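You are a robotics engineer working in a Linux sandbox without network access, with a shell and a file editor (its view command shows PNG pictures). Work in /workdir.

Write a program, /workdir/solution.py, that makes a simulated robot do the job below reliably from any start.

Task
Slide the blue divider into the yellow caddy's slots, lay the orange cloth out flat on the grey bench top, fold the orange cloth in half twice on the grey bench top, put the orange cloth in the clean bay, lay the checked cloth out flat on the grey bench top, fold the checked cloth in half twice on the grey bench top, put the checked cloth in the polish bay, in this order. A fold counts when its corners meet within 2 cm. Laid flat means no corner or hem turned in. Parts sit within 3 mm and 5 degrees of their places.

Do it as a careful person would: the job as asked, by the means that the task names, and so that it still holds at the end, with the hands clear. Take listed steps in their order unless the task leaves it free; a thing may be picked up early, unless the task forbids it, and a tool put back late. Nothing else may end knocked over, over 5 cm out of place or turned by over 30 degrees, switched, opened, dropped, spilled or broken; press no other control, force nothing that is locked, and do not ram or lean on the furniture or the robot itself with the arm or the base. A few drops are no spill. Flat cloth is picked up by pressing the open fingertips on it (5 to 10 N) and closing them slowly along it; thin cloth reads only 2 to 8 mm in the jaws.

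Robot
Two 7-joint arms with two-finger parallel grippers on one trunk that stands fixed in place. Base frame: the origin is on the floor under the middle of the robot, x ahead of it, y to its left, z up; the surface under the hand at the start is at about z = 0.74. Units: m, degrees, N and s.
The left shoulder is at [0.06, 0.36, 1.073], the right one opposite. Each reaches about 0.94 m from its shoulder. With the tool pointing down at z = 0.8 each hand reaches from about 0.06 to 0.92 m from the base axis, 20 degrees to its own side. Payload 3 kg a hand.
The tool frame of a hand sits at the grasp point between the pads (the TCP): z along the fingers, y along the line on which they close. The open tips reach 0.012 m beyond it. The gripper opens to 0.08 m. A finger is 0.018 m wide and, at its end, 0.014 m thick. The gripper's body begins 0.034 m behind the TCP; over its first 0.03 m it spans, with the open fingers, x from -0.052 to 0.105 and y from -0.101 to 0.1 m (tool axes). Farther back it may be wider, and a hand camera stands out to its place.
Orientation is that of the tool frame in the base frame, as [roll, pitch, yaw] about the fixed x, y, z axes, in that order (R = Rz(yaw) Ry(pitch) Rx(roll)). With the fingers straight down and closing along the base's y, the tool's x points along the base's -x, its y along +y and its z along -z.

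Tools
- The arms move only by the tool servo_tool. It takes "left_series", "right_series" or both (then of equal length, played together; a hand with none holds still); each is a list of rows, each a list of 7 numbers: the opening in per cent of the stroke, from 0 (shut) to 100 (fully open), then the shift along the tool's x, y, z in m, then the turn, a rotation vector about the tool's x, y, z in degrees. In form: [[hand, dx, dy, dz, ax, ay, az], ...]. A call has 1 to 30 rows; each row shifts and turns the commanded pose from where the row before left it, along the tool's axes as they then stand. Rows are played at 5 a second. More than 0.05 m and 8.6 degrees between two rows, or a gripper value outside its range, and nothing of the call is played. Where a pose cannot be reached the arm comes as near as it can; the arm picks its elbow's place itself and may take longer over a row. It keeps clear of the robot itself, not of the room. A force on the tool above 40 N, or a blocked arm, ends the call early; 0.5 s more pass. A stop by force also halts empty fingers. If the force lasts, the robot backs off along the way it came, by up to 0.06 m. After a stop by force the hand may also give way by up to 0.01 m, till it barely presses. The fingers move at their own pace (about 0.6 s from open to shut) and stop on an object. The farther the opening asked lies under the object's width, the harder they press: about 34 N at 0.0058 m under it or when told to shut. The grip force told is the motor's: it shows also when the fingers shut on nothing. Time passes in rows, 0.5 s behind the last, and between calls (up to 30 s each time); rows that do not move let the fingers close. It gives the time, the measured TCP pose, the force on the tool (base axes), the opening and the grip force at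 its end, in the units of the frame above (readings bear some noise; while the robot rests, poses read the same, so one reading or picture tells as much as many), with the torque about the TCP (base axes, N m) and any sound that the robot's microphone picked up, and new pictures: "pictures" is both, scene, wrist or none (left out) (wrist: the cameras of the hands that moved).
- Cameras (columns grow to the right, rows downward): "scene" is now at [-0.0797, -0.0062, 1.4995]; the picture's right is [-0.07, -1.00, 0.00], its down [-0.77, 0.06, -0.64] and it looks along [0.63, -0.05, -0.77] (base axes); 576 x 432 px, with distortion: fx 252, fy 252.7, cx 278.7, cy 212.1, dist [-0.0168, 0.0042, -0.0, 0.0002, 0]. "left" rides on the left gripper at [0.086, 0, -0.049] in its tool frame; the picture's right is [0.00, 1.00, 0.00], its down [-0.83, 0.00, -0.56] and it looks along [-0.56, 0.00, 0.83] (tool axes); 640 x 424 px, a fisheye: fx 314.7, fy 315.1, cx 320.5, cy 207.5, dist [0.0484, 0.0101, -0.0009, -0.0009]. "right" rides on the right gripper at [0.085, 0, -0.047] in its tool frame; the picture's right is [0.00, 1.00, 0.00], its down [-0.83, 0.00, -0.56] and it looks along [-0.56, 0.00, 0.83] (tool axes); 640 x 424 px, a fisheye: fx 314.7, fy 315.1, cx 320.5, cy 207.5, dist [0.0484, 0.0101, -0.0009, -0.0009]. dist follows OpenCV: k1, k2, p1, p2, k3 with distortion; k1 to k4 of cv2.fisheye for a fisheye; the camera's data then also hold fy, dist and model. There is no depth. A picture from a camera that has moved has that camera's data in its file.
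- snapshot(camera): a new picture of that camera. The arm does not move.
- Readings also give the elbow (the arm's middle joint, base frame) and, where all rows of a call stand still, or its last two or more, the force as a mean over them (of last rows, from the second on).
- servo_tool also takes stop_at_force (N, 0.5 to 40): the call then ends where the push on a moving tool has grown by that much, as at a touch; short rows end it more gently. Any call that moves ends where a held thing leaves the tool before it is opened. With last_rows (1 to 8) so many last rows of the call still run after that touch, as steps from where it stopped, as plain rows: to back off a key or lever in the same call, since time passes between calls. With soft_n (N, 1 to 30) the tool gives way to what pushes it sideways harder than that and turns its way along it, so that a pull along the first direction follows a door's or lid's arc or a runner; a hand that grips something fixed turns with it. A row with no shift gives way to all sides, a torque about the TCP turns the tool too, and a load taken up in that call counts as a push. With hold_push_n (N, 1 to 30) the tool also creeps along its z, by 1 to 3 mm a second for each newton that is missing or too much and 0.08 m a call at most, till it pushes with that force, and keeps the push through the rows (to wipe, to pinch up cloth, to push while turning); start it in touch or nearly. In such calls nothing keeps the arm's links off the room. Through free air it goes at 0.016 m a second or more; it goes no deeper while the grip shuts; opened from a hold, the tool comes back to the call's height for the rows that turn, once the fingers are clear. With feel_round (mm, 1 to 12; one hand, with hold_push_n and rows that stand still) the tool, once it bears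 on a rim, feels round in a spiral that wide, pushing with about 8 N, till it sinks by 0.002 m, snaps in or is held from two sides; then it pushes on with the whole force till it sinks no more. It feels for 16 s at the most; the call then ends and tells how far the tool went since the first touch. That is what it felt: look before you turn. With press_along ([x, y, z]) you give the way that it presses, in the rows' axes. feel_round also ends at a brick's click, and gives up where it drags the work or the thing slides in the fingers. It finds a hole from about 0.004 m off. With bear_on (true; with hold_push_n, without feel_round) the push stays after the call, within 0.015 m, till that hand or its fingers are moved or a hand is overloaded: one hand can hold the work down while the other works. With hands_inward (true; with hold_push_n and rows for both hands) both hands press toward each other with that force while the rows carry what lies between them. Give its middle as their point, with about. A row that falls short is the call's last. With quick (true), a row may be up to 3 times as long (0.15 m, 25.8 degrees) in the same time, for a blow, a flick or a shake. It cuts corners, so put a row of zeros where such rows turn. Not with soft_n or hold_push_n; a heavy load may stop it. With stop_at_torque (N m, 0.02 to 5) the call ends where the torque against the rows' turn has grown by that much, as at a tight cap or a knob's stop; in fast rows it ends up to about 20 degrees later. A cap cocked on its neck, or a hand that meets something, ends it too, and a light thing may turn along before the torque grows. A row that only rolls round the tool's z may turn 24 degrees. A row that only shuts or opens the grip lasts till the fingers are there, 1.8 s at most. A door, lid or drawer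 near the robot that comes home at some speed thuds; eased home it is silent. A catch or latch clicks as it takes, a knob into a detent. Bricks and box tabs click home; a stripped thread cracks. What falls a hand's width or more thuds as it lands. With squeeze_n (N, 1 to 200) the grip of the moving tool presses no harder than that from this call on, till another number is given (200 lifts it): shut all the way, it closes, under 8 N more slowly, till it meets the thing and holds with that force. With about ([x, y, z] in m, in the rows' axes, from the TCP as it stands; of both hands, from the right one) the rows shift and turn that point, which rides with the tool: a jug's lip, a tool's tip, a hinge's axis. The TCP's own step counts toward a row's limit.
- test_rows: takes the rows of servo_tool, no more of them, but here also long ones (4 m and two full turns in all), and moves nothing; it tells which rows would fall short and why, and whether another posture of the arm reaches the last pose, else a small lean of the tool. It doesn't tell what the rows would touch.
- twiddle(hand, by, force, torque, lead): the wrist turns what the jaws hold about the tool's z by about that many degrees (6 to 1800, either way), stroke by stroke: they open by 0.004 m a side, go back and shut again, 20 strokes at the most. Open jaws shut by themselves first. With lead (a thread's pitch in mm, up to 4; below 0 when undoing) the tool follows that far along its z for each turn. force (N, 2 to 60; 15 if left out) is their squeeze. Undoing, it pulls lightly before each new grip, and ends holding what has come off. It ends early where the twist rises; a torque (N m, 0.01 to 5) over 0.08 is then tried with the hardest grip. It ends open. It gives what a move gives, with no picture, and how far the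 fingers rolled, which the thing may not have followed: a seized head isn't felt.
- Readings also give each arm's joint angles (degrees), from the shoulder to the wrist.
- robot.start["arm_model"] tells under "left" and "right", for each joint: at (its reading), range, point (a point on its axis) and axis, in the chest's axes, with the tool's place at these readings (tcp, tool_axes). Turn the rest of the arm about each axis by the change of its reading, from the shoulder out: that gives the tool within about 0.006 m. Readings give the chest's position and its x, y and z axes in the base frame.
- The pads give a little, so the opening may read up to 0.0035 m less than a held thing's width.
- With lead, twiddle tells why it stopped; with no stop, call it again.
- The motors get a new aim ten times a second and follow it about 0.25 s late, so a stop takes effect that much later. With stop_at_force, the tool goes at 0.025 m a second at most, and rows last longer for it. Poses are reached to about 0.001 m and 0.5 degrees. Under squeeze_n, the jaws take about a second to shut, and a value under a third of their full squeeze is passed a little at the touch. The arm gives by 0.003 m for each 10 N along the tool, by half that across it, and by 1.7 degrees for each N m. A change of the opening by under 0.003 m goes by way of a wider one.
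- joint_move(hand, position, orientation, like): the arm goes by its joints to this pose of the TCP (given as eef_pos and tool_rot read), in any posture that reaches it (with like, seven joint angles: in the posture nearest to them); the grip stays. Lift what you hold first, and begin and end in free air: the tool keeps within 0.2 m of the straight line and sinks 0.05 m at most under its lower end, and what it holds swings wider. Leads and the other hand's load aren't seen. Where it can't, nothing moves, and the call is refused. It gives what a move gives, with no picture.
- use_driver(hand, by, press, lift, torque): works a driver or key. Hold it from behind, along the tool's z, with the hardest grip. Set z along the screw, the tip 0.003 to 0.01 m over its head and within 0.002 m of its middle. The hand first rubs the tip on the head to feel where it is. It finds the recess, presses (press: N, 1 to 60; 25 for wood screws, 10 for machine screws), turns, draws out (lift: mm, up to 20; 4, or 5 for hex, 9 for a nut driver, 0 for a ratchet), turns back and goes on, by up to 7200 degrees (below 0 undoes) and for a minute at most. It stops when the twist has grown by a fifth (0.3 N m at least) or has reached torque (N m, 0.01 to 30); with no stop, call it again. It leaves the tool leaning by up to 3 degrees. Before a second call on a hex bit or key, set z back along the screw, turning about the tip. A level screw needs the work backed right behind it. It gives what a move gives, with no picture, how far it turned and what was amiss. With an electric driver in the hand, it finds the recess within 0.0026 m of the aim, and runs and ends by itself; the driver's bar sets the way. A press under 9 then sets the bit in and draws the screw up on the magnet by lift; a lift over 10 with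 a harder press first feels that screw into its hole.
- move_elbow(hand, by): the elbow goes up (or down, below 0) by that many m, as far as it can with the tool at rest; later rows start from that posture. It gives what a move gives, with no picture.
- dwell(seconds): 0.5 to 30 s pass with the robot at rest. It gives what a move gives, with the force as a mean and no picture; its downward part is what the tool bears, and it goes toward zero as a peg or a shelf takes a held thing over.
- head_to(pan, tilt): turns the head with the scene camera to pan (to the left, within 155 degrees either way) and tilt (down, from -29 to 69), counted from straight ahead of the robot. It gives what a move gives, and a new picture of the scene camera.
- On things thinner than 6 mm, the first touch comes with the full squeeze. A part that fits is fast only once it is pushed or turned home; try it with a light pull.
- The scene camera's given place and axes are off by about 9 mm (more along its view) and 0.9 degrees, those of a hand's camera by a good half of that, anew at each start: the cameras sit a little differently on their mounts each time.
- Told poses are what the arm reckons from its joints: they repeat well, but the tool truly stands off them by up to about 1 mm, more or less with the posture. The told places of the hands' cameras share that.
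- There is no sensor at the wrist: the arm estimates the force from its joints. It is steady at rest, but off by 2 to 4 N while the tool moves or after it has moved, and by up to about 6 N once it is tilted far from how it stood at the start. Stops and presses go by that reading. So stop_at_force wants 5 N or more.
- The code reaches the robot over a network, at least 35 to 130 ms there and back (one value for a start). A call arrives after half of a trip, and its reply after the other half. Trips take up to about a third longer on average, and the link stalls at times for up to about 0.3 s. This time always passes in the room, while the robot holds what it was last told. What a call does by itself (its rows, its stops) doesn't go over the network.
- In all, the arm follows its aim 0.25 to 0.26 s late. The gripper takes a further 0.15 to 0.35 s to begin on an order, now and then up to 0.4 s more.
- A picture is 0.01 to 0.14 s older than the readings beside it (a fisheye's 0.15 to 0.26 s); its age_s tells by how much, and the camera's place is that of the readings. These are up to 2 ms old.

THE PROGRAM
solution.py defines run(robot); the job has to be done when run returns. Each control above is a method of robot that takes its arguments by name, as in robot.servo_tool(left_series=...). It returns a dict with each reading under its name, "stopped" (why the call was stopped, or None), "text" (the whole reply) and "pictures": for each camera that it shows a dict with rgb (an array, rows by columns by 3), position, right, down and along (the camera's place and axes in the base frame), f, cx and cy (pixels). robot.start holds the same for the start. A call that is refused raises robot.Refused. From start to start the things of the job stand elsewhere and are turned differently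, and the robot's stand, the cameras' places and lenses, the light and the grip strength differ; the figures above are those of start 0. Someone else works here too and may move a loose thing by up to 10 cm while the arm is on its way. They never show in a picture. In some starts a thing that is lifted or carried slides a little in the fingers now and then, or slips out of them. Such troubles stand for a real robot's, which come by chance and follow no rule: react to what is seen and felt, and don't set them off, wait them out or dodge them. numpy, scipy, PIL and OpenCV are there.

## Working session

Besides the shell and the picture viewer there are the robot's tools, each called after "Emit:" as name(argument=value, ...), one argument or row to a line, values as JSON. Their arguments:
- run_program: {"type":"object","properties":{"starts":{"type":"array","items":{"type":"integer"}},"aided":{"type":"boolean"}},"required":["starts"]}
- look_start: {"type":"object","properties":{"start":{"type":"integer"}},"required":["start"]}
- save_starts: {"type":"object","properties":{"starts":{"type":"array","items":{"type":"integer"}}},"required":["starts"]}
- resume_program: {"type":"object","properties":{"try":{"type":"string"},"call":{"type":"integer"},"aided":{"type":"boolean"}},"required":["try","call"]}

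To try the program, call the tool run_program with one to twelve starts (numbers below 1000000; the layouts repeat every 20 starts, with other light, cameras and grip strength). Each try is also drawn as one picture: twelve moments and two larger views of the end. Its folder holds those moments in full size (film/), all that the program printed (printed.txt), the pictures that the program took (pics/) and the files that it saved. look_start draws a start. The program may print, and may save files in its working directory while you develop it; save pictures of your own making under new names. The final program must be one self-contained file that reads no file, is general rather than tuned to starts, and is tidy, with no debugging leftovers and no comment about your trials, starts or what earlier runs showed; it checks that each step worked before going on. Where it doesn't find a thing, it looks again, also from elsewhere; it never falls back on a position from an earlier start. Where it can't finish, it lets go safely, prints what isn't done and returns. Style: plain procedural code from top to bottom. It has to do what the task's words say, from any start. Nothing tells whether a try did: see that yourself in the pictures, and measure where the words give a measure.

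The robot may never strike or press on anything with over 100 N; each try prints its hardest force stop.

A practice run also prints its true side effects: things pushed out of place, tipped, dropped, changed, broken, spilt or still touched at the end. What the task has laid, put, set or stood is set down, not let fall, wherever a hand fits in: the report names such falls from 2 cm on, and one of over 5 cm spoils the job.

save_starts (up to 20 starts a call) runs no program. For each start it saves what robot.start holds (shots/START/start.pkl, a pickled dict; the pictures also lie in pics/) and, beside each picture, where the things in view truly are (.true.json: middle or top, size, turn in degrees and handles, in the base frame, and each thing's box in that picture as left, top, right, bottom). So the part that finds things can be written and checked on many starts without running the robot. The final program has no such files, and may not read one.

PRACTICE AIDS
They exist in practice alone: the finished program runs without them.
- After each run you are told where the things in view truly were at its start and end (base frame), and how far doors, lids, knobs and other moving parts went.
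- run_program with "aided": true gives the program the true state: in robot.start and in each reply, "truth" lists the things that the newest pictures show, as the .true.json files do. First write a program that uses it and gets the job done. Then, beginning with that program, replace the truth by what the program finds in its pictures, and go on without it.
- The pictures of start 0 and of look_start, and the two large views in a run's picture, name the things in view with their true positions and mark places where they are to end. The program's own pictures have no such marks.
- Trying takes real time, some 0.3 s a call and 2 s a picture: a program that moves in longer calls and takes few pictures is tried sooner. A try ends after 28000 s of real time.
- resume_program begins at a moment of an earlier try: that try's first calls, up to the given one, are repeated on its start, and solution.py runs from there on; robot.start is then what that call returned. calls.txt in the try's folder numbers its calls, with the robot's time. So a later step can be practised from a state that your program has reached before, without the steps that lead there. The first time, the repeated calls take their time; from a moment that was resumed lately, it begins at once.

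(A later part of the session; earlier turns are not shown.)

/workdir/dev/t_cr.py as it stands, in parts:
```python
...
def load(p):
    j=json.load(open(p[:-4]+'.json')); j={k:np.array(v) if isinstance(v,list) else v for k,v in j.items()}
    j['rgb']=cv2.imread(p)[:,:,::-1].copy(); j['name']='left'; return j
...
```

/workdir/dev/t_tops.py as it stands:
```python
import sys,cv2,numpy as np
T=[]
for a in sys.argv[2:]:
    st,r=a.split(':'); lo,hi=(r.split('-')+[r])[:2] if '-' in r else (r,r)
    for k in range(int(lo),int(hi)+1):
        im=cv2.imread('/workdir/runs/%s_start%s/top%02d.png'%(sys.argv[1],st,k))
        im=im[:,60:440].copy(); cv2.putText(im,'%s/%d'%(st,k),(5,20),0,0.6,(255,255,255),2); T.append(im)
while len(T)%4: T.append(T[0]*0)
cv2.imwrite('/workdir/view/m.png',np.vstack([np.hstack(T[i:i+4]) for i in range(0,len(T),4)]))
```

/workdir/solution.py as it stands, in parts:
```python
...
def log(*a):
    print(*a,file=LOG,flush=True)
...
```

View /workdir/view/m.png

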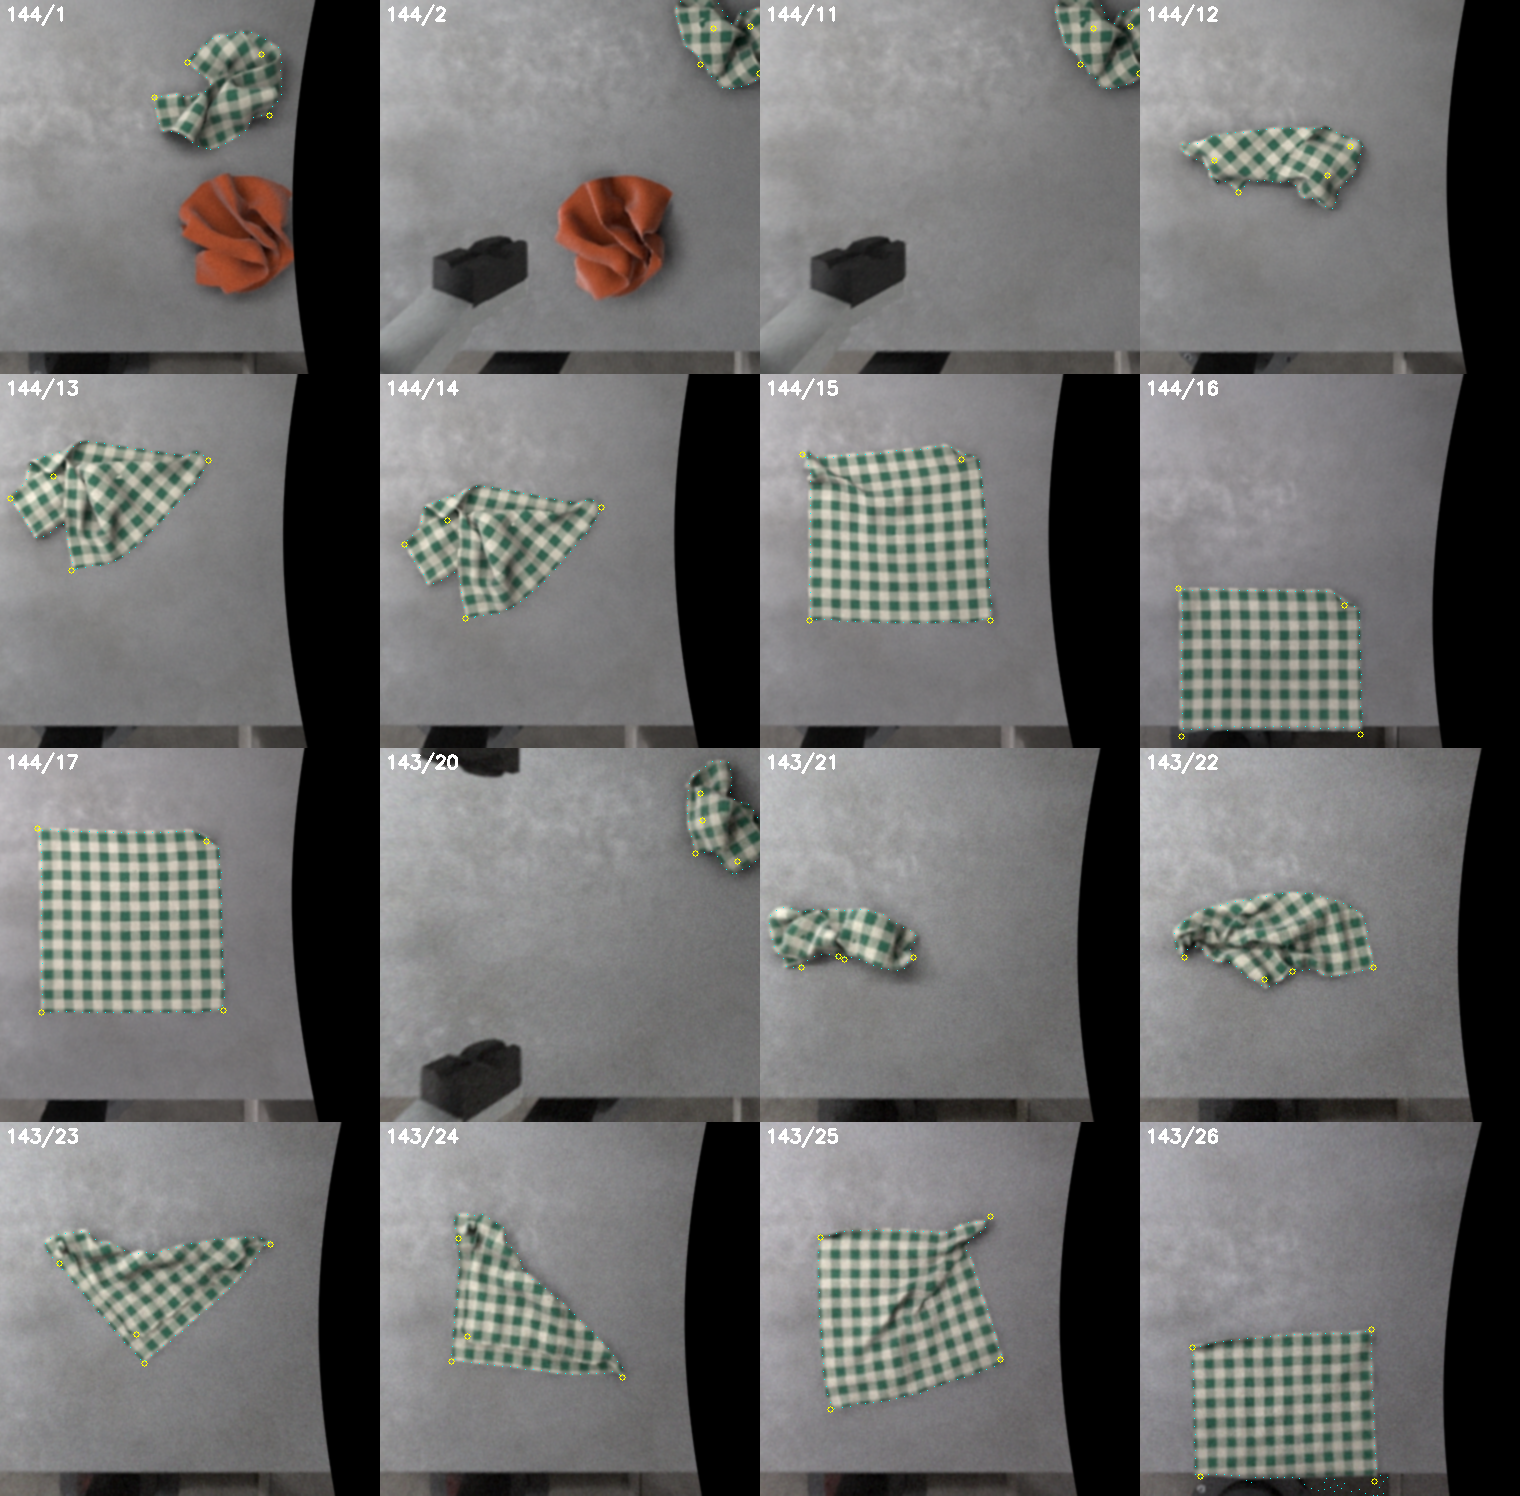

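```bash
cd /workdir && cat > dev/t_ear.py <<'E'
# per cloth: pinches near each own corner, and how far each corner is turned in at near-flat looks
import sys,re,glob,json,pickle,os,numpy as np
os.chdir('/tmp'); G={}; exec(open('/workdir/solution.py').read(),G)
def C(l): return np.array(json.loads(re.search(r'(\[\[.*?\]\])',l).group(1)),float)
for f in sorted(glob.glob('/workdir/runs/%s_start*/log.txt'%sys.argv[1])):
    L=open(f).read().split('\n'); st=re.search(r'start(\d+)',f).group(1); out={'ora':[],'che':[]}; kind='C'
    for i,l in enumerate(L):
        if l.startswith('look'): look=l[4:6]
        if l.strip().startswith('seen'): c=C(l); nm=l.split()[1]
        if l.startswith('pair'): kind='P'
        if l.startswith('draw'): kind='D'
        if l.startswith('try hem'): kind='H'
        if l.startswith('FOLD_'): kind='F'
        if l.startswith('pinch') and kind in 'PDH':
            for p,w in re.findall(r'[LR] (\[.*?\]) F\[.*?\] w([\d.]+)',l):
                d=np.linalg.norm(c[:,:2]-1000*np.array(json.loads(p))[:2],axis=1); k=d.argmin()
                if d[k]<30: out[nm].append('%s%d@%.0f'%(kind.lower(),k,d[k]))
        if 'flat?' in l:
            d=pickle.load(open(f[:-7]+'top%s.pkl'%look,'rb'))
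            q,_,_=G['measure'](d['outline'],np.full(2,0.274))
            off=np.linalg.norm(c[:,None,:2]-1000*q[None],axis=2).min(1)
            out[nm].append('['+' '.join('%d'%o if o>=11 else '.' for o in off)+']')
        if l.startswith('FOLDED') and float(re.search(r'PAIRS \[(.*)\]',l).group(1).split()[2])>200:
            out[nm].append('<%s>'%re.search(r'PAIRS \[(.*)\]',l).group(1).split()[1][:-1])
    for k in out: print(st,k,' '.join(out[k]))
E
python3 dev/t_ear.py 067
```

```text
136 ora p2@18 p3@22 p1@25 p0@18 h0@10 h0@13 h0@14 p3@28 p0@25 [. . . .] <11>
136 che p3@21 p0@23 [. . . .] [. . . .] <4>
137 ora p2@17 p3@21 h0@25 h3@29 p1@25 p2@24 [. . . 12] [. . . 12] [. . . 12] p1@12 p2@12 [. . . .] [. . . .] p0@26 p1@24 [. . . .] [. . . .] <5> d2@7 d3@18 p2@21 d2@30 d2@29 p2@24 p1@21 p3@9 p0@21 h2@18 h3@24 p2@9 p3@16 p1@21 p2@18 p0@25 p3@14 h2@22 h3@16 [. . . .] [. . . .] <11>
137 che d1@27 d2@22 p0@16 p0@25 p0@26 p1@21 h3@24 h0@13 [. . . .] <22> h2@21 h1@19
138 ora p2@18 p3@23 [. . . .] [. . . .] h2@19 h3@20 [. . . 91] p2@21 p3@25 [. . . .] <3> p2@20 [. . . .] [. . . .] <3>
138 che p1@22 p2@22 p0@21 p2@20 p3@22 [. 15 . .] <20>
139 ora p2@18 p3@22 p1@26 p0@18 h0@18 h0@19 h0@22 [. . . .] [. . . .] <10>
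139 che p3@16 p1@23 p2@22 p1@26 p2@20 p3@25 [. . . .] [. . . .] <18> p0@22 p0@24 p1@23 p0@22 [. 26 . .] h1@26 [. . . .] <18> d1@12 p2@14 p2@24 p3@14 p3@15 p3@11 p3@16 p1@13 p0@14 p2@23 [. . . .] <12> d1@26 p1@17 p0@23 p3@11 [13 11 . .] h0@12 h3@17 [. 14 . .] [. 16 . .] [. 16 . .] p2@21 p1@21 [11 20 . .] [. 20 . .] [. 21 . .] [. . . .]
140 ora p2@20 p3@22 [. . . .] [. . . .] <4>
140 che d2@29 p2@17 p2@28 p1@20 p3@24 p0@18 [. . . .] [. . . .] <12>
141 ora p2@25 p3@27 [. . . .] [. . . .] <7>
141 che d3@24 p0@19 p2@6 p0@21 p1@21 [. . . .] [. . . .] <17> p2@21 p1@17 [. . . .] [. . . .] <10> p3@18 p3@4 p3@11 p3@11 p2@7 d1@24 d2@20 p1@22 p0@23 [. . . .] [. . . .] <7>
142 ora p2@20 p3@22 p1@25 p0@19 [25 . . .] [. 13 . .] [. . . .] <15> d1@16 p3@16 p2@11 p1@16 p3@28 p0@17 [. . . .] <15> d2@25 p2@22 p1@26 p2@20 p1@16 p2@18 p1@16 p2@24 d0@5 p2@19 p3@23 p1@13 p3@15 p1@23 p2@23 [. 11 . 14] [. . . .] [. . . .] <10>
142 che d1@19 p0@19 p3@20 p2@19 [. . . .] [. . . .] <17> d1@29 p1@24 p0@20 [. 13 . .] h1@4 h0@20 [. . . .] h2@28 h3@19 [. . 11 .] <23>
143 ora p2@18 p3@21 [. . . .] [. . . .] <5> p3@19 p2@16 p3@8 [. . . .] <6>
143 che d1@23 d0@27 p0@30 p2@21 p3@22 [. . . 13] [. . . .] <6> <5> d3@7 p1@18 p0@22 p0@25 p0@9 p0@12 p0@11 d2@25 p3@10 p0@27 [. . . 15] [. . . 16] [. . . 18] [. . . 15] h3@29 p1@21 p2@26 [. . . .] h1@12 h2@20 [. . . 14] [. . . 13] p1@26 p0@26 [. . . 16] h2@26 h3@6 [. . . 22] [. . . 21] p2@24 p1@25 [. . . 23] h2@26 h1@1 [. 11 . 25] [. . . 25] h3@29 [. . . 20] [. . . 19] p2@24 p1@24 [. 16 . 19]
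144 ora p2@17 p3@22 [. . . .] [. . . .] <3>
144 che p3@23 p0@2 p2@18 p1@23 [. 23 . .] h2@20 h1@6 [. . . .] [. 23 . .] h1@26 [. . . .] <25>
145 ora p2@21 p3@23 [. . . .] <2>
145 che p1@23 p0@16 h0@19 h3@22 p1@25 p2@24 [. . . .] h1@10 h2@17 h0@16 h3@17 [. . . .] <14> d3@16 p3@19 p3@20 p3@10 p0@27 p2@21 p1@23 [. 12 . 14] h2@22 h1@15 [. . . .] [. . . .] <9>
146 ora p2@16 p3@23 [. . . .] h3@21 p1@23 p0@23 [. . . .] p2@24 p3@23 [. . . .] h2@25 h3@26 p1@23 p0@21 [. . . .] [. . . 18] h2@25 h3@2 [. . . 16] <20> d3@11 p1@13 p2@22 p1@22 [. . . 15] h2@22 h1@16 h2@27 h1@16 p0@24 p3@18 [. . . .] [. . . .] [. . . .] [. . . .] [. . . .] [. . . .] [. . . .] [. . . .] <4>
146 che d2@20 p1@22 p0@24 p1@22 [. . . .] [. . . .] <8>
147 ora p2@17 p3@23 [. . . .] [. . . .] <5>
147 che d2@21 p3@22 p0@5 p1@23 p0@14 p1@23 p0@12 p1@24 p0@8 p1@25 p0@22 p1@23 p0@16 p1@19 p0@13 p1@19 p1@25 p0@21 [. . . .] h1@12 h0@16 [. . . .] p2@24 p3@24 [. . 12 .] h2@26 h3@20 [. 12 . .] <11> d3@19 p3@23 p2@21 p2@15 p0@21 p0@23 p1@18 [. . . .] [. . . .] [. 15 . .] [. . . .] [. 14 . .] [. 21 . .] p2@24 p1@14 [. . . .] [. . . .] [. 17 . .] [. . . .] [. . . .] p0@26 p1@19 [. 12 . .] h0@23 h1@24 [. . . .] <14> d1@29
```

```bash
cd /workdir && python3 dev/t_tops.py 067 146:6-9 146:10-12 146:14-16 145:17-22; grep -n -E "^(touch|pinch|taut|at edge|slid|try hem|look|   STOP|   SHORT)" runs/067_start146/log.txt | sed -n 20,75p | cut -c1-170
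```

```text
52:look06 #89 t=185(565) elb 0.28 [32, 17, 6, 86, -20, 91, -50]
57:try hem 0 off true [4. 6.]
58:touch #91 t=190(573) | L [0.654, 0.0043, 0.7542] F[-0.1, 1.5, 2.1] w46.0 | R [0.6566, -0.2242, 0.7543] F[-0.7, 0.3, 2.3] w45.5 elb 0.23 [10, 41, 3, 111, -4, 28, -75]
59:pinch #92 t=200(605) | L [0.6544, 0.0034, 0.7541] F[0.5, -0.4, 6.6] w4.8 | R [0.6571, -0.2238, 0.7541] F[0.9, 1.4, 6.5] w2.4 elb 0.23 [10, 41, 3, 111, -4, 28, -75]
60:taut 0.243 #95 t=206(624) | L [0.58, -0.006, 1.022] F[-0.3, -4.4, -0.7] w2.4 | R [0.581, -0.2472, 1.0217] F[0.1, 5.4, 1.0] w2.4 elb 0.20 [4, 1, 8, 125, 0, 54, -78]
61:at edge #97 t=212(653) | L [0.3149, -0.0041, 0.7914] F[-2.0, -4.4, -1.8] w2.4 | R [0.3131, -0.244, 0.793] F[0.8, 3.5, 0.9] w2.4 elb 0.21 [5, 18, 11, 148, 10, 59, -81]
63:look07 #102 t=220(669) elb 0.24 [19, -1, 24, 110, -17, 89, -43]
66:slide
68:touch #106 t=229(682) | L [0.4853, -0.0216, 0.7543] F[0.2, -0.2, 2.1] w19.6 | R [0.4711, -0.2663, 0.7556] F[-1.7, -0.4, 5.4] w20.2 elb 0.21 [5, 25, 6, 140, 1, 30, 10]
69:slid #107 t=233(700) | L [0.6809, -0.0213, 0.754] F[-0.9, 0.9, 4.3] w19.6 | R [0.6689, -0.267, 0.7553] F[-3.0, -0.7, 8.2] w20.2 elb 0.21 [4, 46, 4, 97, -1, 52, 8]
70:look08 #110 t=238(708) elb 0.26 [18, 18, 20, 86, -25, 93, -49]
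74:try hem 2 off true [19.  4.]
76:touch #114 t=246(723) | L [0.5277, -0.0147, 0.7554] F[-1.1, 1.5, 6.9] w46.2 | R [0.5212, -0.2558, 0.7545] F[-2.1, -1.5, 7.1] w46.2 elb 0.24 [18, 27, -4, 140, 8, 14, -8
77:pinch #115 t=257(762) | L [0.5276, -0.0158, 0.7556] F[-3.0, -1.4, 10.4] w5.7 | R [0.5227, -0.2553, 0.7546] F[-0.3, 0.7, 8.5] w3.7 elb 0.24 [18, 27, -4, 139, 8, 13, -82
78:   STOP call 116 stopped in row 3 (left hand): the held thing left the tool; the commanded pose is now the measured one
79:   SHORT [[0.0, 0.0, 0.054, 0.3, 2.6, 0.5], [0.001, 0.0, 0.054, 0.1, 2.7, 0.4]] stopped in row 3 (left hand): the held thing left the tool; the commanded pose is now t
82:look09 #121 t=265(779) elb 0.27 [33, 16, 2, 88, -20, 90, -52]
86:touch #123 t=270(787) | L [0.6853, -0.0414, 0.7541] F[0.9, 0.1, 3.0] w39.6 | R [0.6449, -0.2837, 0.7539] F[-0.9, -0.4, 2.1] w39.8 elb 0.22 [9, 38, -2, 116, 3, 26, -75]
87:pinch #124 t=275(800) | L [0.6865, -0.0422, 0.7539] F[0.2, -0.5, 6.7] w2.4 | R [0.6454, -0.2836, 0.7538] F[0.6, 0.3, 5.7] w2.4 elb 0.22 [9, 38, -2, 116, 3, 26, -75]
88:taut 0.254 #127 t=280(814) | L [0.5791, -0.008, 1.0219] F[-0.4, -2.1, 0.1] w2.4 | R [0.5802, -0.2589, 1.0222] F[-1.1, 2.1, 0.1] w2.4 elb 0.20 [9, 0, 2, 126, 0, 54, -79
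91:look10 #133 t=294(884) elb 0.28 [36, 16, 0, 88, -19, 90, -52]
96:try hem 0 off true [1. 7.]
97:touch #135 t=299(897) | L [0.6667, -0.0092, 0.7542] F[0.6, 0.7, 2.3] w45.8 | R [0.6666, -0.2505, 0.7538] F[-1.1, 0.3, 3.1] w45.5 elb 0.24 [12, 41, -2, 110, 2, 29, -81]
98:   STOP call 136 stopped in row 11 (left hand): the held thing left the tool; the commanded pose is now the measured one
99:pinch #137 t=305(937) | L [0.6673, -0.0098, 0.7542] F[-0.4, -1.5, 3.3] w2.4 | R [0.6669, -0.2503, 0.7541] F[0.3, -0.6, 4.9] w2.4 elb 0.24 [12, 41, -2, 110, 2, 28, -81]
100:taut 0.244 #140 t=311(968) | L [0.5813, -0.0035, 1.0219] F[-1.0, -0.6, -1.1] w2.4 | R [0.5793, -0.248, 1.0217] F[0.9, 0.3, -0.8] w2.4 elb 0.20 [10, 0, 2, 126, 0, 54, 
101:at edge #142 t=318(1019) | L [0.3261, -0.0047, 0.7904] F[-2.3, -0.5, -1.1] w2.4 | R [0.3253, -0.2451, 0.7907] F[0.6, -0.9, 0.7] w2.4 elb 0.22 [9, 19, 7, 145, 11, 60, 
103:look11 #147 t=327(1036) elb 0.24 [24, -1, 20, 110, -17, 88, -43]
106:slide
108:touch #151 t=335(1045) | L [0.4668, 0.0082, 0.754] F[1.1, 1.1, 4.3] w19.6 | R [0.4822, -0.2336, 0.754] F[0.0, -1.6, 4.2] w20.0 elb 0.23 [14, 25, 2, 146, -5, 10, -73]
109:slid #152 t=339(1056) | L [0.666, 0.0079, 0.754] F[-1.6, -0.7, 5.3] w19.6 | R [0.6829, -0.233, 0.754] F[-2.7, 0.0, 5.0] w20.0 elb 0.23 [9, 44, 3, 105, -4, 32, -80]
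110:look12 #155 t=344(1065) elb 0.28 [30, 17, 7, 86, -21, 91, -51]
114:touch #157 t=349(1072) | L [0.6651, 0.0082, 0.7542] F[1.4, -0.3, 1.8] w39.8 | R [0.6825, -0.2326, 0.7537] F[-0.2, 0.6, 2.8] w40.0 elb 0.22 [8, 44, 4, 105, -5, 32, -80
115:pinch #158 t=356(1090) | L [0.6655, 0.0083, 0.754] F[-0.7, 0.8, 6.1] w2.0 | R [0.683, -0.2322, 0.7539] F[0.6, 1.1, 6.2] w3.1 elb 0.22 [8, 44, 4, 105, -5, 31, -80]
116:taut 0.253 #161 t=362(1104) | L [0.5784, -0.0069, 1.0226] F[0.0, -2.8, 1.0] w2.0 | R [0.5802, -0.257, 1.022] F[-1.2, 1.7, 0.3] w2.6 elb 0.20 [3, 0, 9, 126, 0, 54, -78
119:look13 #167 t=375(1169) elb 0.27 [30, 14, 7, 90, -21, 90, -51]
124:try hem 0 off true [4. 4.]
125:touch #169 t=381(1181) | L [0.6798, -0.0105, 0.7542] F[0.5, 0.1, 3.5] w46.0 | R [0.6736, -0.2433, 0.7541] F[-1.3, 2.0, 2.5] w46.0 elb 0.22 [8, 42, 2, 108, -4, 30, -75
126:pinch #170 t=387(1220) | L [0.6799, -0.0109, 0.7541] F[0.3, -1.3, 4.2] w2.4 | R [0.6747, -0.2425, 0.7541] F[0.9, -1.3, 4.7] w2.4 elb 0.22 [8, 42, 2, 108, -4, 30, -75]
127:taut 0.243 #173 t=392(1248) | L [0.5803, -0.0061, 1.0226] F[0.8, -2.8, -0.3] w2.4 | R [0.5801, -0.2471, 1.0214] F[-0.2, 3.1, 0.5] w2.4 elb 0.20 [4, 0, 8, 126, 0, 54, 
128:at edge #175 t=398(1301) | L [0.3244, -0.0029, 0.7911] F[-1.4, -2.5, -1.2] w2.4 | R [0.3235, -0.2412, 0.7923] F[-0.2, -0.1, 1.8] w2.4 elb 0.21 [5, 19, 12, 146, 10, 60
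130:look14 #180 t=407(1327) elb 0.24 [19, -1, 24, 110, -17, 88, -44]
133:slide
135:touch #184 t=415(1347) | L [0.4929, -0.0207, 0.7541] F[-0.3, -1.1, 1.8] w20.5 | R [0.4775, -0.265, 0.7556] F[-1.1, -0.9, 2.9] w19.8 elb 0.21 [5, 25, 6, 139, 0, 31, 11
136:slid #185 t=420(1373) | L [0.6849, -0.0197, 0.754] F[-1.2, -0.2, 4.3] w20.5 | R [0.6692, -0.2653, 0.7556] F[-1.8, -0.2, 3.8] w19.8 elb 0.21 [5, 46, 4, 96, -1, 52, 9]
137:look15 #188 t=425(1385) elb 0.26 [18, 18, 20, 87, -25, 92, -50]
141:try hem 0 off true [5. 4.]
143:touch #192 t=434(1398) | L [0.6638, -0.0208, 0.754] F[-1.0, 1.0, 5.2] w46.0 | R [0.6471, -0.2572, 0.754] F[-2.0, -0.9, 3.1] w46.0 elb 0.24 [14, 39, -4, 114, 5, 27, -7
144:pinch #193 t=440(1430) | L [0.6643, -0.0212, 0.7538] F[-2.1, 0.5, 8.2] w2.4 | R [0.6474, -0.2568, 0.7538] F[-0.6, 1.3, 8.4] w2.4 elb 0.24 [14, 39, -4, 114, 5, 26, -79
145:taut 0.243 #196 t=444(1470) | L [0.5798, -0.0052, 1.0221] F[0.4, -2.8, 0.0] w2.4 | R [0.5805, -0.2474, 1.0225] F[0.8, 4.1, -1.3] w2.4 elb 0.20 [14, 0, -2, 126, 0, 54,
146:at edge #198 t=451(1525) | L [0.3465, -0.0038, 0.793] F[-2.6, -1.8, 0.0] w2.4 | R [0.3475, -0.2445, 0.7911] F[1.0, -0.8, 1.6] w2.4 elb 0.23 [14, 21, 2, 141, 12, 62, -
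148:look16 #203 t=460(1545) elb 0.23 [30, -1, 13, 110, -17, 88, -44]
152:try hem 0 off true [5. 4.]
153:touch #205 t=465(1558) | L [0.4813, -0.0038, 0.7541] F[0.3, -0.2, 3.0] w46.0 | R [0.4825, -0.237, 0.7539] F[-0.6, -0.3, 3.0] w46.0 elb 0.24 [17, 25, -1, 146, 0, 10, -
154:   STOP call 206 stopped in row 5 (right hand): the force on the tool passed its limit at 40 N (the readings are from after the stop); the commanded pose is now the m
155:pinch #207 t=472(1603) | L [0.4818, -0.0045, 0.7541] F[-0.3, -0.9, 4.1] w2.4 | R [0.483, -0.2366, 0.7541] F[-0.3, -0.6, 2.8] w2.4 elb 0.24 [17, 25, -1, 146, 0, 9, -74
```

View /workdir/view/m.png

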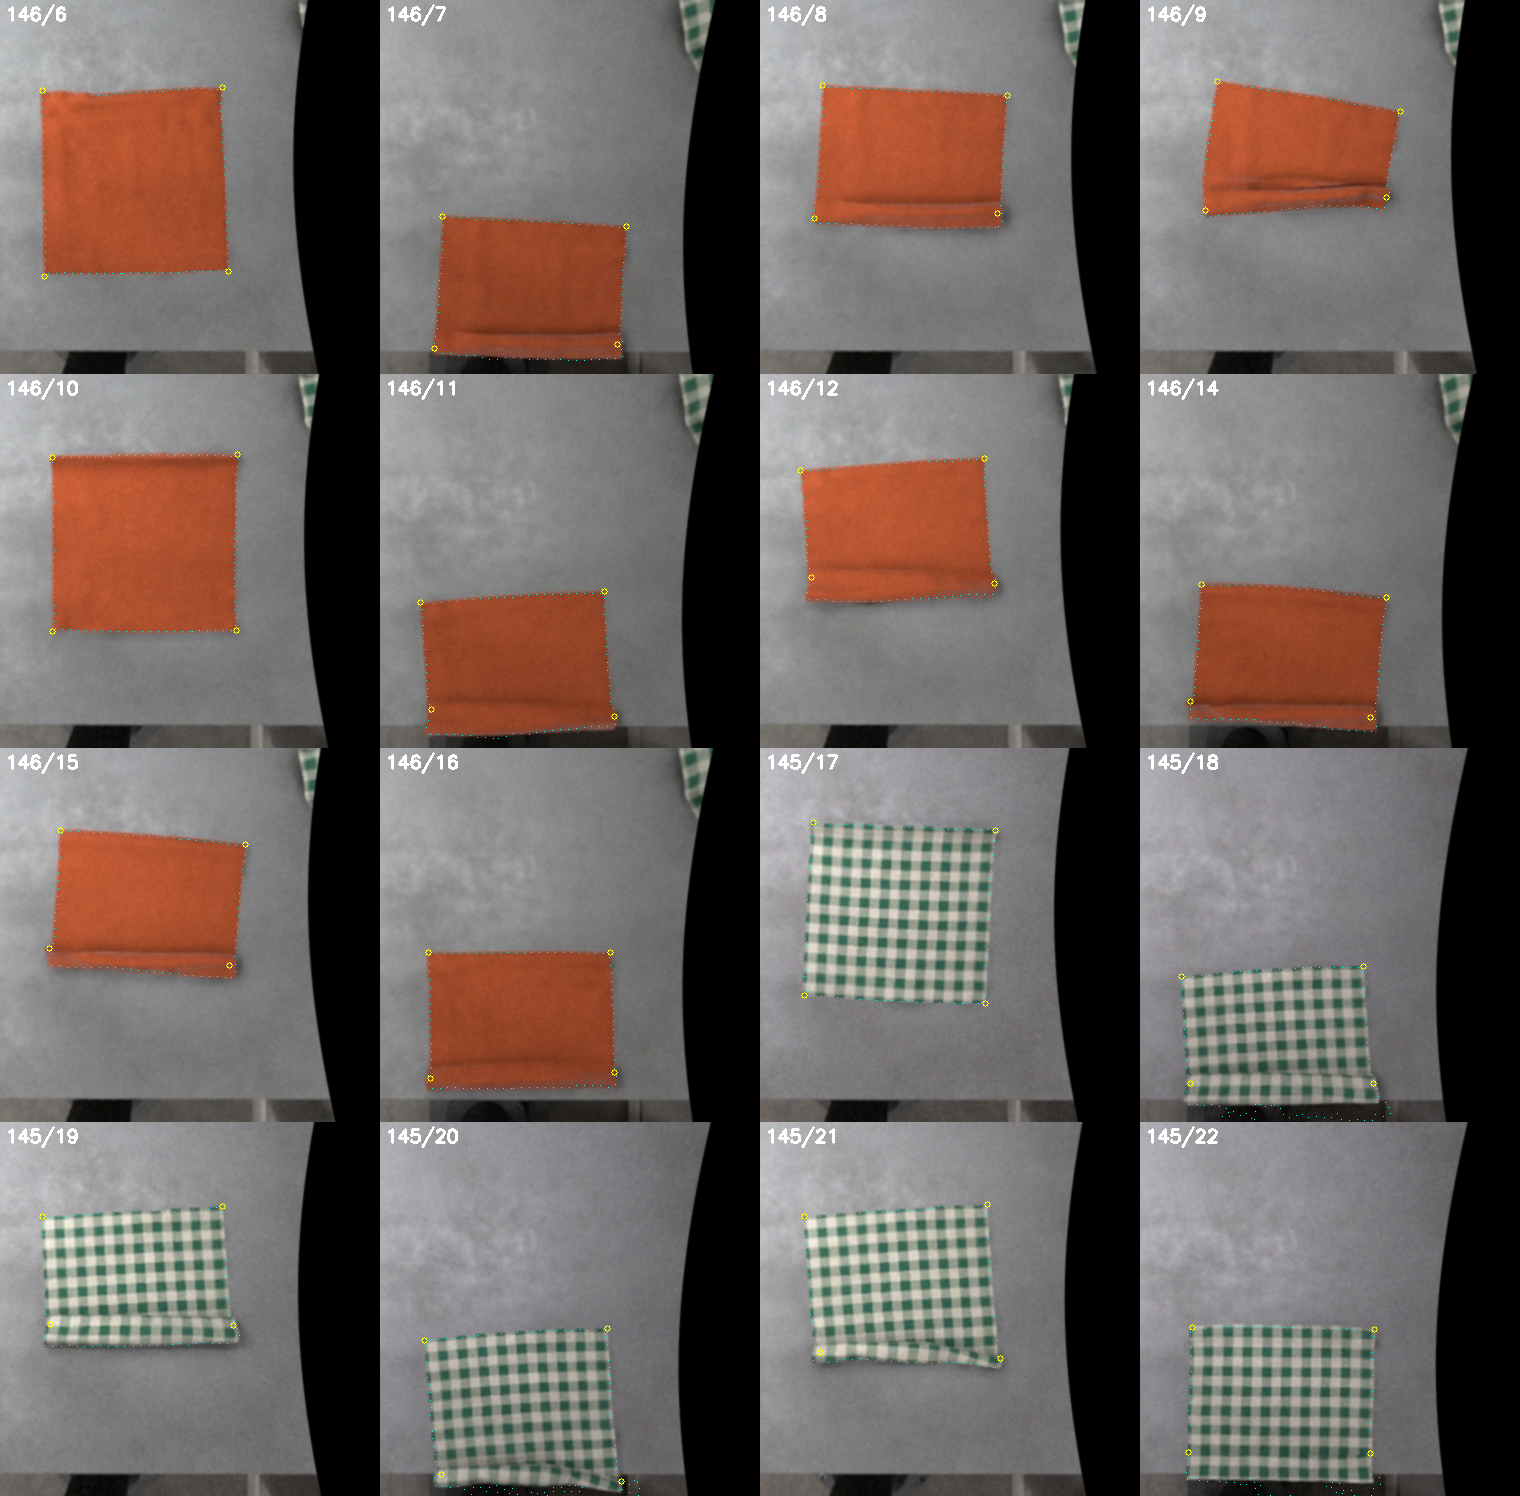

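```bash
cd /workdir && cat > dev/t_h.py <<'E'
import sys,re,glob,json,pickle,numpy as np
def C(l): return np.array(json.loads(re.search(r'(\[\[.*?\]\])',l).group(1)),float)
R=[]
for run in sys.argv[1].split(','):
  for f in sorted(glob.glob('/workdir/runs/%s_start*/log.txt'%run)):
    L=open(f).read().split('\n'); st=re.search(r'start(\d+)',f).group(1)
    front=pickle.load(open(f[:-7]+'top01.pkl','rb'))['W']['front']
    for i,l in enumerate(L):
        if l.startswith('look'): look=l[4:6]
        if l.startswith('state'): share=l.split()[3]; nm=l.split()[1][:3]
        if l.startswith('try hem'): k=l.split()[2]
        if l.startswith('pinch'): w=re.findall(r' w([\d.]+)',l)
        if l.startswith('at edge'):
            x=np.mean([json.loads(p)[0] for p in re.findall(r'[LR] (\[.*?\])',l)]); w2=re.findall(r' w([\d.]+)',l)
            S=[m for m in L[i:i+40] if m.startswith('state')][:2]; c=[C(m) for m in L[i:i+40] if m.strip().startswith('seen')][:2]
            if len(S)<2: continue
            n=np.argsort(c[0][:,0])
            R.append((k,1000*(x-front),'%s %s/%s %s H%s %s x%3.0f w %s -> %s | low %s far %3.0f | %s %s'%(run,st,look,nm,k,share,1000*(x-front),'/'.join(w),'/'.join(w2),(c[0][n[:2],2]-740).astype(int).tolist(),c[0][n[2:],0].mean()-1000*front,S[0].split()[3],S[1].split()[3])))
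for r in sorted(R): print(r[2])
E
python3 dev/t_h.py 067
```

```text
067 137/50 ora H0 0.97 x 16 w 2.2/8.6 -> 2.2/2.6 | low [-67, -78] far 196 | 0.73 0.98
067 144/06 ora H0 0.97 x 16 w 2.4/10.0 -> 2.4/9.7 | low [-83, -67] far 198 | 0.72 0.99
067 144/21 che H0 0.99 x 16 w 4.6/4.4 -> 3.1/2.4 | low [-81, -68] far 186 | 0.73 0.99
067 144/23 che H0 0.99 x 17 w 2.6/2.2 -> 2.6/2.2 | low [-75, -69] far 189 | 0.72 0.99
067 138/25 ora H0 0.97 x 17 w 8.5/2.5 -> 2.3/2.3 | low [-80, -81] far 192 | 0.70 0.99
067 141/06 ora H0 0.98 x 18 w 9.5/2.3 -> 8.8/2.3 | low [-90, -68] far 196 | 0.69 0.99
067 141/43 che H0 0.96 x 18 w 2.5/2.3 -> 2.5/2.3 | low [-86, -96] far 186 | 0.70 0.98
067 139/10 ora H0 0.99 x 18 w 2.4/2.4 -> 2.4/2.4 | low [-81, -66] far 196 | 0.72 0.99
067 136/20 che H0 0.97 x 18 w 8.4/2.4 -> 2.9/2.2 | low [-79, -76] far 191 | 0.76 0.98
067 146/06 ora H0 0.98 x 19 w 4.8/2.4 -> 2.4/2.4 | low [3, 3] far 199 | 0.75 0.74
067 145/38 che H0 0.97 x 19 w 2.9/2.9 -> 2.6/2.6 | low [-68, -76] far 195 | 0.75 0.97
067 147/06 ora H0 0.97 x 19 w 2.4/2.4 -> 2.4/2.4 | low [-67, -81] far 201 | 0.73 0.99
067 143/06 ora H0 0.98 x 20 w 8.3/5.3 -> 2.3/2.3 | low [-81, -77] far 196 | 0.69 0.98
067 142/07 ora H0 0.99 x 20 w 2.2/2.4 -> 2.2/2.4 | low [-82, -66] far 193 | 0.70 0.99
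067 146/22 ora H0 0.98 x 21 w 5.1/2.4 -> 2.4/2.4 | low [3, 3] far 187 | 0.73 0.73
067 140/06 ora H0 0.97 x 21 w 2.2/2.2 -> 2.2/2.2 | low [-81, -71] far 195 | 0.71 0.99
067 146/61 che H0 0.97 x 21 w 2.9/9.9 -> 2.4/3.1 | low [-71, -68] far 195 | 0.78 0.99
067 139/24 che H0 0.96 x 21 w 2.3/2.8 -> 2.3/2.8 | low [-77, -72] far 191 | 0.70 0.98
067 146/46 ora H0 0.98 x 21 w 2.4/2.4 -> 2.4/2.4 | low [-60, -79] far 194 | 0.72 0.98
067 147/52 che H0 0.98 x 22 w 2.4/2.4 -> 2.4/2.4 | low [-75, -79] far 184 | 0.72 0.98
067 141/18 che H0 0.96 x 22 w 2.3/2.9 -> 2.5/2.9 | low [-90, -108] far 174 | 0.67 0.98
067 137/17 ora H0 0.98 x 22 w 2.2/2.4 -> 2.2/2.4 | low [4, 4] far 187 | 0.72 0.71
067 147/48 che H0 0.97 x 22 w 2.4/2.4 -> 2.4/2.4 | low [-75, -79] far 185 | 0.73 0.98
067 142/35 ora H0 0.98 x 22 w 2.4/2.4 -> 2.4/2.4 | low [-80, -80] far 185 | 0.69 0.98
067 137/15 ora H0 0.99 x 22 w 2.2/2.4 -> 2.2/2.2 | low [-79, -71] far 191 | 0.70 0.98
067 143/46 che H0 0.93 x 23 w 2.3/2.3 -> 2.3/2.3 | low [-79, -80] far 186 | 0.71 0.96
067 141/26 che H0 0.96 x 23 w 2.3/2.3 -> 2.3/2.2 | low [-81, -92] far 184 | 0.70 0.98
067 143/71 che H0 0.95 x 23 w 2.3/4.0 -> 2.3/2.3 | low [-86, -64] far 189 | 0.70 0.98
067 146/52 ora H0 0.99 x 23 w 2.4/2.4 -> 2.4/2.4 | low [-63, -74] far 194 | 0.72 0.98
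067 147/61 che H0 0.98 x 23 w 2.4/2.4 -> 2.4/2.4 | low [-73, -79] far 186 | 0.72 0.97
067 143/58 che H0 0.97 x 25 w 2.3/5.3 -> 2.3/2.3 | low [3, 4] far 189 | 0.77 0.74
067 137/13 ora H0 0.94 x 25 w 2.4/2.4 -> 2.2/2.2 | low [-72, -69] far 191 | 0.72 0.99
067 147/50 che H0 0.98 x 26 w 2.4/2.4 -> 2.4/2.4 | low [-79, -55] far 193 | 0.75 0.98
067 146/33 ora H0 0.94 x 26 w 5.1/2.4 -> 2.9/2.4 | low [5, 16] far 192 | 0.79 0.78
067 139/69 che H0 0.95 x 26 w 2.3/2.4 -> 2.2/2.3 | low [-78, -64] far 196 | 0.71 0.97
067 147/57 che H0 0.94 x 27 w 2.4/2.4 -> 2.4/2.4 | low [-69, -69] far 187 | 0.76 0.97
067 142/50 che H0 0.96 x 27 w 2.4/2.9 -> 2.4/2.6 | low [-66, -59] far 200 | 0.79 0.98
067 139/37 che H0 0.96 x 27 w 2.2/2.4 -> 2.2/2.3 | low [-73, -67] far 189 | 0.68 0.98
067 140/16 che H0 0.94 x 28 w 2.2/2.2 -> 2.2/2.2 | low [-67, -63] far 195 | 0.73 0.97
067 143/27 che H0 0.96 x 28 w 2.3/2.3 -> 2.0/2.3 | low [-72, -78] far 188 | 0.71 0.97
067 138/08 ora H0 0.94 x 29 w 8.5/2.3 -> 2.8/2.3 | low [6, 6] far 206 | 0.80 0.79
067 147/59 che H0 0.97 x 29 w 2.4/2.4 -> 2.4/2.4 | low [-70, -54] far 199 | 0.76 0.98
067 146/13 ora H0 0.96 x 29 w 2.4/2.4 -> 2.4/2.4 | low [3, 2] far 206 | 0.74 0.74
067 144/17 che H0 0.97 x 29 w 7.5/2.2 -> 2.6/2.2 | low [10, 7] far 194 | 0.83 0.81
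067 139/60 che H0 0.96 x 30 w 2.6/2.4 -> 2.6/2.3 | low [4, 19] far 193 | 0.75 0.79
067 145/34 che H0 0.92 x 30 w 2.4/2.4 -> 2.4/2.4 | low [17, 14] far 193 | 0.84 0.77
067 147/46 che H0 0.95 x 30 w 2.4/2.0 -> 2.4/2.0 | low [-67, -50] far 202 | 0.76 0.97
067 146/10 ora H0 0.95 x 30 w 2.4/2.4 -> 2.4/2.4 | low [2, 3] far 196 | 0.74 0.73
067 146/44 ora H0 0.95 x 31 w 2.6/5.5 -> 2.4/2.4 | low [-60, -61] far 201 | 0.74 0.98
067 138/12 ora H0 0.91 x 31 w 2.8/2.5 -> 2.8/2.5 | low [11, 6] far 197 | 0.77 0.73
067 142/64 che H0 0.96 x 31 w 2.6/2.4 -> 2.6/2.4 | low [11, 3] far 192 | 0.84 0.78
067 147/30 che H0 0.93 x 31 w 3.2/3.2 -> 3.2/3.2 | low [3, 8] far 193 | 0.83 0.79
067 145/17 che H0 0.94 x 32 w 2.4/10.8 -> 2.4/10.6 | low [3, 2] far 196 | 0.79 0.73
067 142/60 che H0 0.96 x 33 w 2.6/2.4 -> 2.4/2.4 | low [1, 14] far 197 | 0.83 0.80
067 142/33 ora H0 0.93 x 33 w 2.2/2.2 -> 2.2/2.2 | low [-59, -74] far 191 | 0.70 0.98
067 141/22 che H0 0.98 x 34 w 2.3/7.6 -> 2.3/3.6 | low [-3, 2] far 107 | 0.53 0.50
067 147/24 che H0 0.93 x 34 w 2.4/2.4 -> 2.4/2.4 | low [19, 15] far 201 | 0.82 0.77
067 146/50 ora H0 0.93 x 36 w 2.4/2.6 -> 2.4/2.6 | low [-54, -67] far 199 | 0.73 0.99
067 143/50 che H0 0.93 x 37 w 2.0/2.3 -> 2.0/2.3 | low [18, 13] far 195 | 0.81 0.78
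067 143/66 che H0 0.92 x 37 w 2.3/6.9 -> 2.3/2.3 | low [2, 2] far 194 | 0.75 0.72
067 147/64 che H0 0.93 x 42 w 2.4/3.2 -> 2.4/3.2 | low [3, 10] far 188 | 0.79 0.74
067 137/66 che H0 0.86 x 47 w 2.7/3.0 -> 2.7/2.9 | low [6, 3] far 185 | 0.74 0.68
067 146/15 ora H0 0.74 x 52 w 2.4/2.4 -> 2.4/2.4 | low [3, 3] far 224 | 0.73 0.73
067 146/16 ora H0 0.73 x 52 w 2.4/2.4 -> 2.4/2.4 | low [3, 3] far 219 | 0.73 0.71
067 137/41 ora H0 0.78 x 52 w 3.8/3.0 -> 3.5/2.9 | low [7, 12] far 184 | 0.64 0.64
067 146/24 ora H0 0.73 x 52 w 4.8/2.4 -> 2.6/2.2 | low [11, 5] far 219 | 0.73 0.61
067 137/10 ora H0 0.84 x 52 w 2.2/9.9 -> 2.2/9.9 | low [11, 6] far 226 | 0.79 0.78
067 137/08 ora H0 0.83 x 52 w 2.2/2.6 -> 2.1/2.6 | low [6, 10] far 216 | 0.84 0.84
067 143/60 che H0 0.74 x 53 w 2.3/2.3 -> 2.3/2.3 | low [2, 5] far 224 | 0.80 0.78
067 145/14 che H0 0.81 x 53 w 2.4/2.4 -> 2.4/2.4 | low [4, 3] far 193 | 0.75 0.69
067 145/21 che H0 0.83 x 54 w 4.6/2.4 -> 2.4/2.4 | low [3, 3] far 221 | 0.89 0.83
067 138/04 ora H2 0.79 x 11 w 3.7/5.5 -> 3.0/2.3 | low [-67, -67] far 204 | 0.73 0.98
067 146/25 ora H2 0.73 x 12 w 4.2/8.1 -> 3.7/4.4 | low [-65, -113] far 165 | 0.61 0.99
067 139/52 che H2 0.83 x 12 w 2.6/10.1 -> 2.6/9.7 | low [-65, -67] far 204 | 0.74 0.99
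067 145/23 che H2 0.83 x 12 w 1.9/3.8 -> 1.9/1.9 | low [-27, -34] far 234 | 0.89 0.99
067 141/41 che H2 0.86 x 12 w 2.5/2.3 -> 2.3/2.3 | low [-52, -51] far 223 | 0.81 0.96
067 145/19 che H2 0.73 x 12 w 9.8/11.5 -> 9.8/8.6 | low [4, 4] far 212 | 0.90 0.83
067 138/15 ora H2 0.87 x 12 w 2.3/2.3 -> 2.3/2.3 | low [-57, -68] far 203 | 0.74 0.97
067 143/62 che H2 0.78 x 12 w 9.2/3.0 -> 2.6/3.0 | low [-42, -31] far 221 | 0.86 0.97
067 139/62 che H2 0.79 x 12 w 3.4/3.7 -> 3.4/3.4 | low [-117, -139] far 133 | 0.49 0.97
067 137/69 che H2 0.72 x 12 w 2.6/2.2 -> 2.4/2.2 | low [-65, -62] far 204 | 0.81 0.97
067 142/58 che H2 0.86 x 12 w 2.4/2.2 -> 2.4/2.2 | low [-58, -61] far 200 | 0.78 0.96
067 147/32 che H2 0.79 x 12 w 2.8/3.6 -> 2.8/3.6 | low [-120, -117] far 138 | 0.58 0.77
067 136/11 ora H2 0.77 x 12 w 2.4/2.2 -> 2.4/2.2 | low [-56, -67] far 202 | 0.73 0.98
067 144/19 che H2 0.81 x 12 w 2.6/3.2 -> 2.6/3.2 | low [-119, -109] far 146 | 0.62 0.99
067 143/15 ora H2 0.75 x 12 w 2.3/5.3 -> 2.3/2.3 | low [-66, -66] far 204 | 0.72 0.96
067 143/52 che H2 0.78 x 12 w 3.3/10.6 -> 3.0/9.6 | low [-19, -117] far 173 | 0.73 0.95
067 146/35 ora H2 0.78 x 12 w 11.0/10.8 -> 10.6/3.3 | low [8, 13] far 223 | 0.81 0.79
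067 141/04 ora H2 0.79 x 12 w 9.4/2.3 -> 2.7/2.3 | low [-67, -52] far 214 | 0.75 0.98
067 141/16 che H2 0.75 x 12 w 2.3/2.5 -> 2.3/2.3 | low [-69, -64] far 199 | 0.76 0.96
067 142/31 ora H2 0.76 x 12 w 2.4/2.2 -> 2.4/2.2 | low [-60, -60] far 191 | 0.70 0.93
067 143/56 che H2 0.90 x 12 w 2.3/2.3 -> 2.3/2.3 | low [-56, -67] far 202 | 0.77 0.97
067 143/68 che H2 0.72 x 12 w 3.6/2.3 -> 3.3/2.3 | low [-20, -122] far 164 | 0.68 0.95
067 139/22 che H2 0.85 x 12 w 2.3/2.2 -> 2.3/2.2 | low [-61, -65] far 202 | 0.72 0.96
067 138/34 che H2 0.79 x 12 w 5.7/2.5 -> 2.3/2.5 | low [-56, -62] far 201 | 0.75 0.96
067 138/10 ora H2 0.79 x 12 w 6.7/5.3 -> 3.0/1.8 | low [-110, 4] far 187 | 0.71 0.91
067 136/18 che H2 0.77 x 12 w 6.0/9.8 -> 2.4/3.4 | low [-73, -65] far 197 | 0.78 0.97
067 137/48 ora H2 0.84 x 12 w 8.6/2.2 -> 2.9/2.2 | low [-88, -92] far 176 | 0.62 0.97
067 143/04 ora H2 0.73 x 12 w 4.6/2.3 -> 2.3/2.3 | low [-67, -65] far 203 | 0.72 0.98
067 147/04 ora H2 0.77 x 12 w 2.4/2.4 -> 2.4/2.4 | low [-64, -68] far 207 | 0.73 0.97
067 136/08 ora H2 0.82 x 12 w 5.5/4.1 -> 2.2/2.2 | low [3, 12] far 175 | 0.70 0.83
067 139/35 che H2 0.79 x 12 w 3.2/3.2 -> 2.9/2.8 | low [-60, -66] far 192 | 0.72 0.96
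067 145/36 che H2 0.77 x 12 w 4.3/4.3 -> 3.6/2.9 | low [-122, -115] far 146 | 0.58 0.97
067 139/08 ora H2 0.81 x 12 w 4.6/3.1 -> 2.8/3.1 | low [-93, -89] far 177 | 0.64 0.99
067 142/48 che H2 0.84 x 12 w 2.4/2.9 -> 2.4/2.9 | low [-52, -65] far 200 | 0.78 0.96
067 138/23 ora H2 0.74 x 13 w 5.3/2.5 -> 2.3/2.3 | low [-66, -67] far 204 | 0.72 0.97
067 144/15 che H2 0.89 x 13 w 2.6/2.6 -> 2.6/2.4 | low [-59, -59] far 197 | 0.72 0.97
067 142/62 che H2 0.80 x 13 w 4.8/7.9 -> 3.8/4.3 | low [-87, -132] far 143 | 0.59 0.96
067 146/17 ora H2 0.73 x 13 w 6.4/7.9 -> 2.6/2.9 | low [3, 3] far 189 | 0.71 0.73
067 142/05 ora H2 0.97 x 13 w 2.2/2.9 -> 2.2/2.9 | low [-63, -67] far 200 | 0.74 0.99
067 143/42 che H2 0.88 x 13 w 2.3/2.3 -> 2.3/2.3 | low [-66, -63] far 197 | 0.74 0.95
067 147/26 che H2 0.77 x 13 w 2.8/2.0 -> 2.8/1.6 | low [-10, -99] far 186 | 0.78 0.74
067 146/20 ora H2 0.94 x 13 w 2.4/2.4 -> 2.4/2.4 | low [-62, -48] far 204 | 0.75 0.98
067 142/16 ora H2 0.89 x 13 w 2.4/2.4 -> 2.4/2.4 | low [-83, -60] far 191 | 0.70 0.98
067 140/04 ora H2 0.76 x 13 w 2.2/2.4 -> 2.2/2.4 | low [-61, -66] far 206 | 0.73 0.97
067 143/25 che H2 0.80 x 13 w 4.6/5.9 -> 2.3/2.3 | low [-46, -66] far 206 | 0.78 0.96
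067 137/04 ora H2 0.76 x 13 w 2.2/3.8 -> 2.2/3.5 | low [-62, -65] far 202 | 0.67 0.88
067 137/20 ora H2 0.76 x 13 w 2.2/2.2 -> 2.2/2.2 | low [-39, -60] far 213 | 0.77 0.97
067 146/04 ora H2 0.76 x 13 w 2.4/2.4 -> 2.4/2.4 | low [-55, -52] far 217 | 0.77 0.98
067 144/04 ora H2 0.73 x 13 w 2.4/2.4 -> 2.4/2.4 | low [-58, -56] far 211 | 0.76 0.97
067 137/24 ora H2 0.94 x 13 w 2.2/9.9 -> 2.2/9.9 | low [-68, -57] far 206 | 0.74 0.98
067 142/66 che H2 0.78 x 13 w 7.0/7.2 -> 2.6/2.4 | low [-108, -68] far 164 | 0.66 0.96
067 145/04 ora H2 0.83 x 13 w 2.4/2.4 -> 2.4/2.4 | low [-48, -65] far 211 | 0.76 0.98
067 147/66 che H2 0.74 x 13 w 3.2/3.2 -> 3.2/2.8 | low [-134, -133] far 134 | 0.56 0.70
067 137/73 che H2 0.97 x 35 w 2.2/2.4 -> 2.2/2.2 | low [2, 4] far 208 | 0.78 0.88
```

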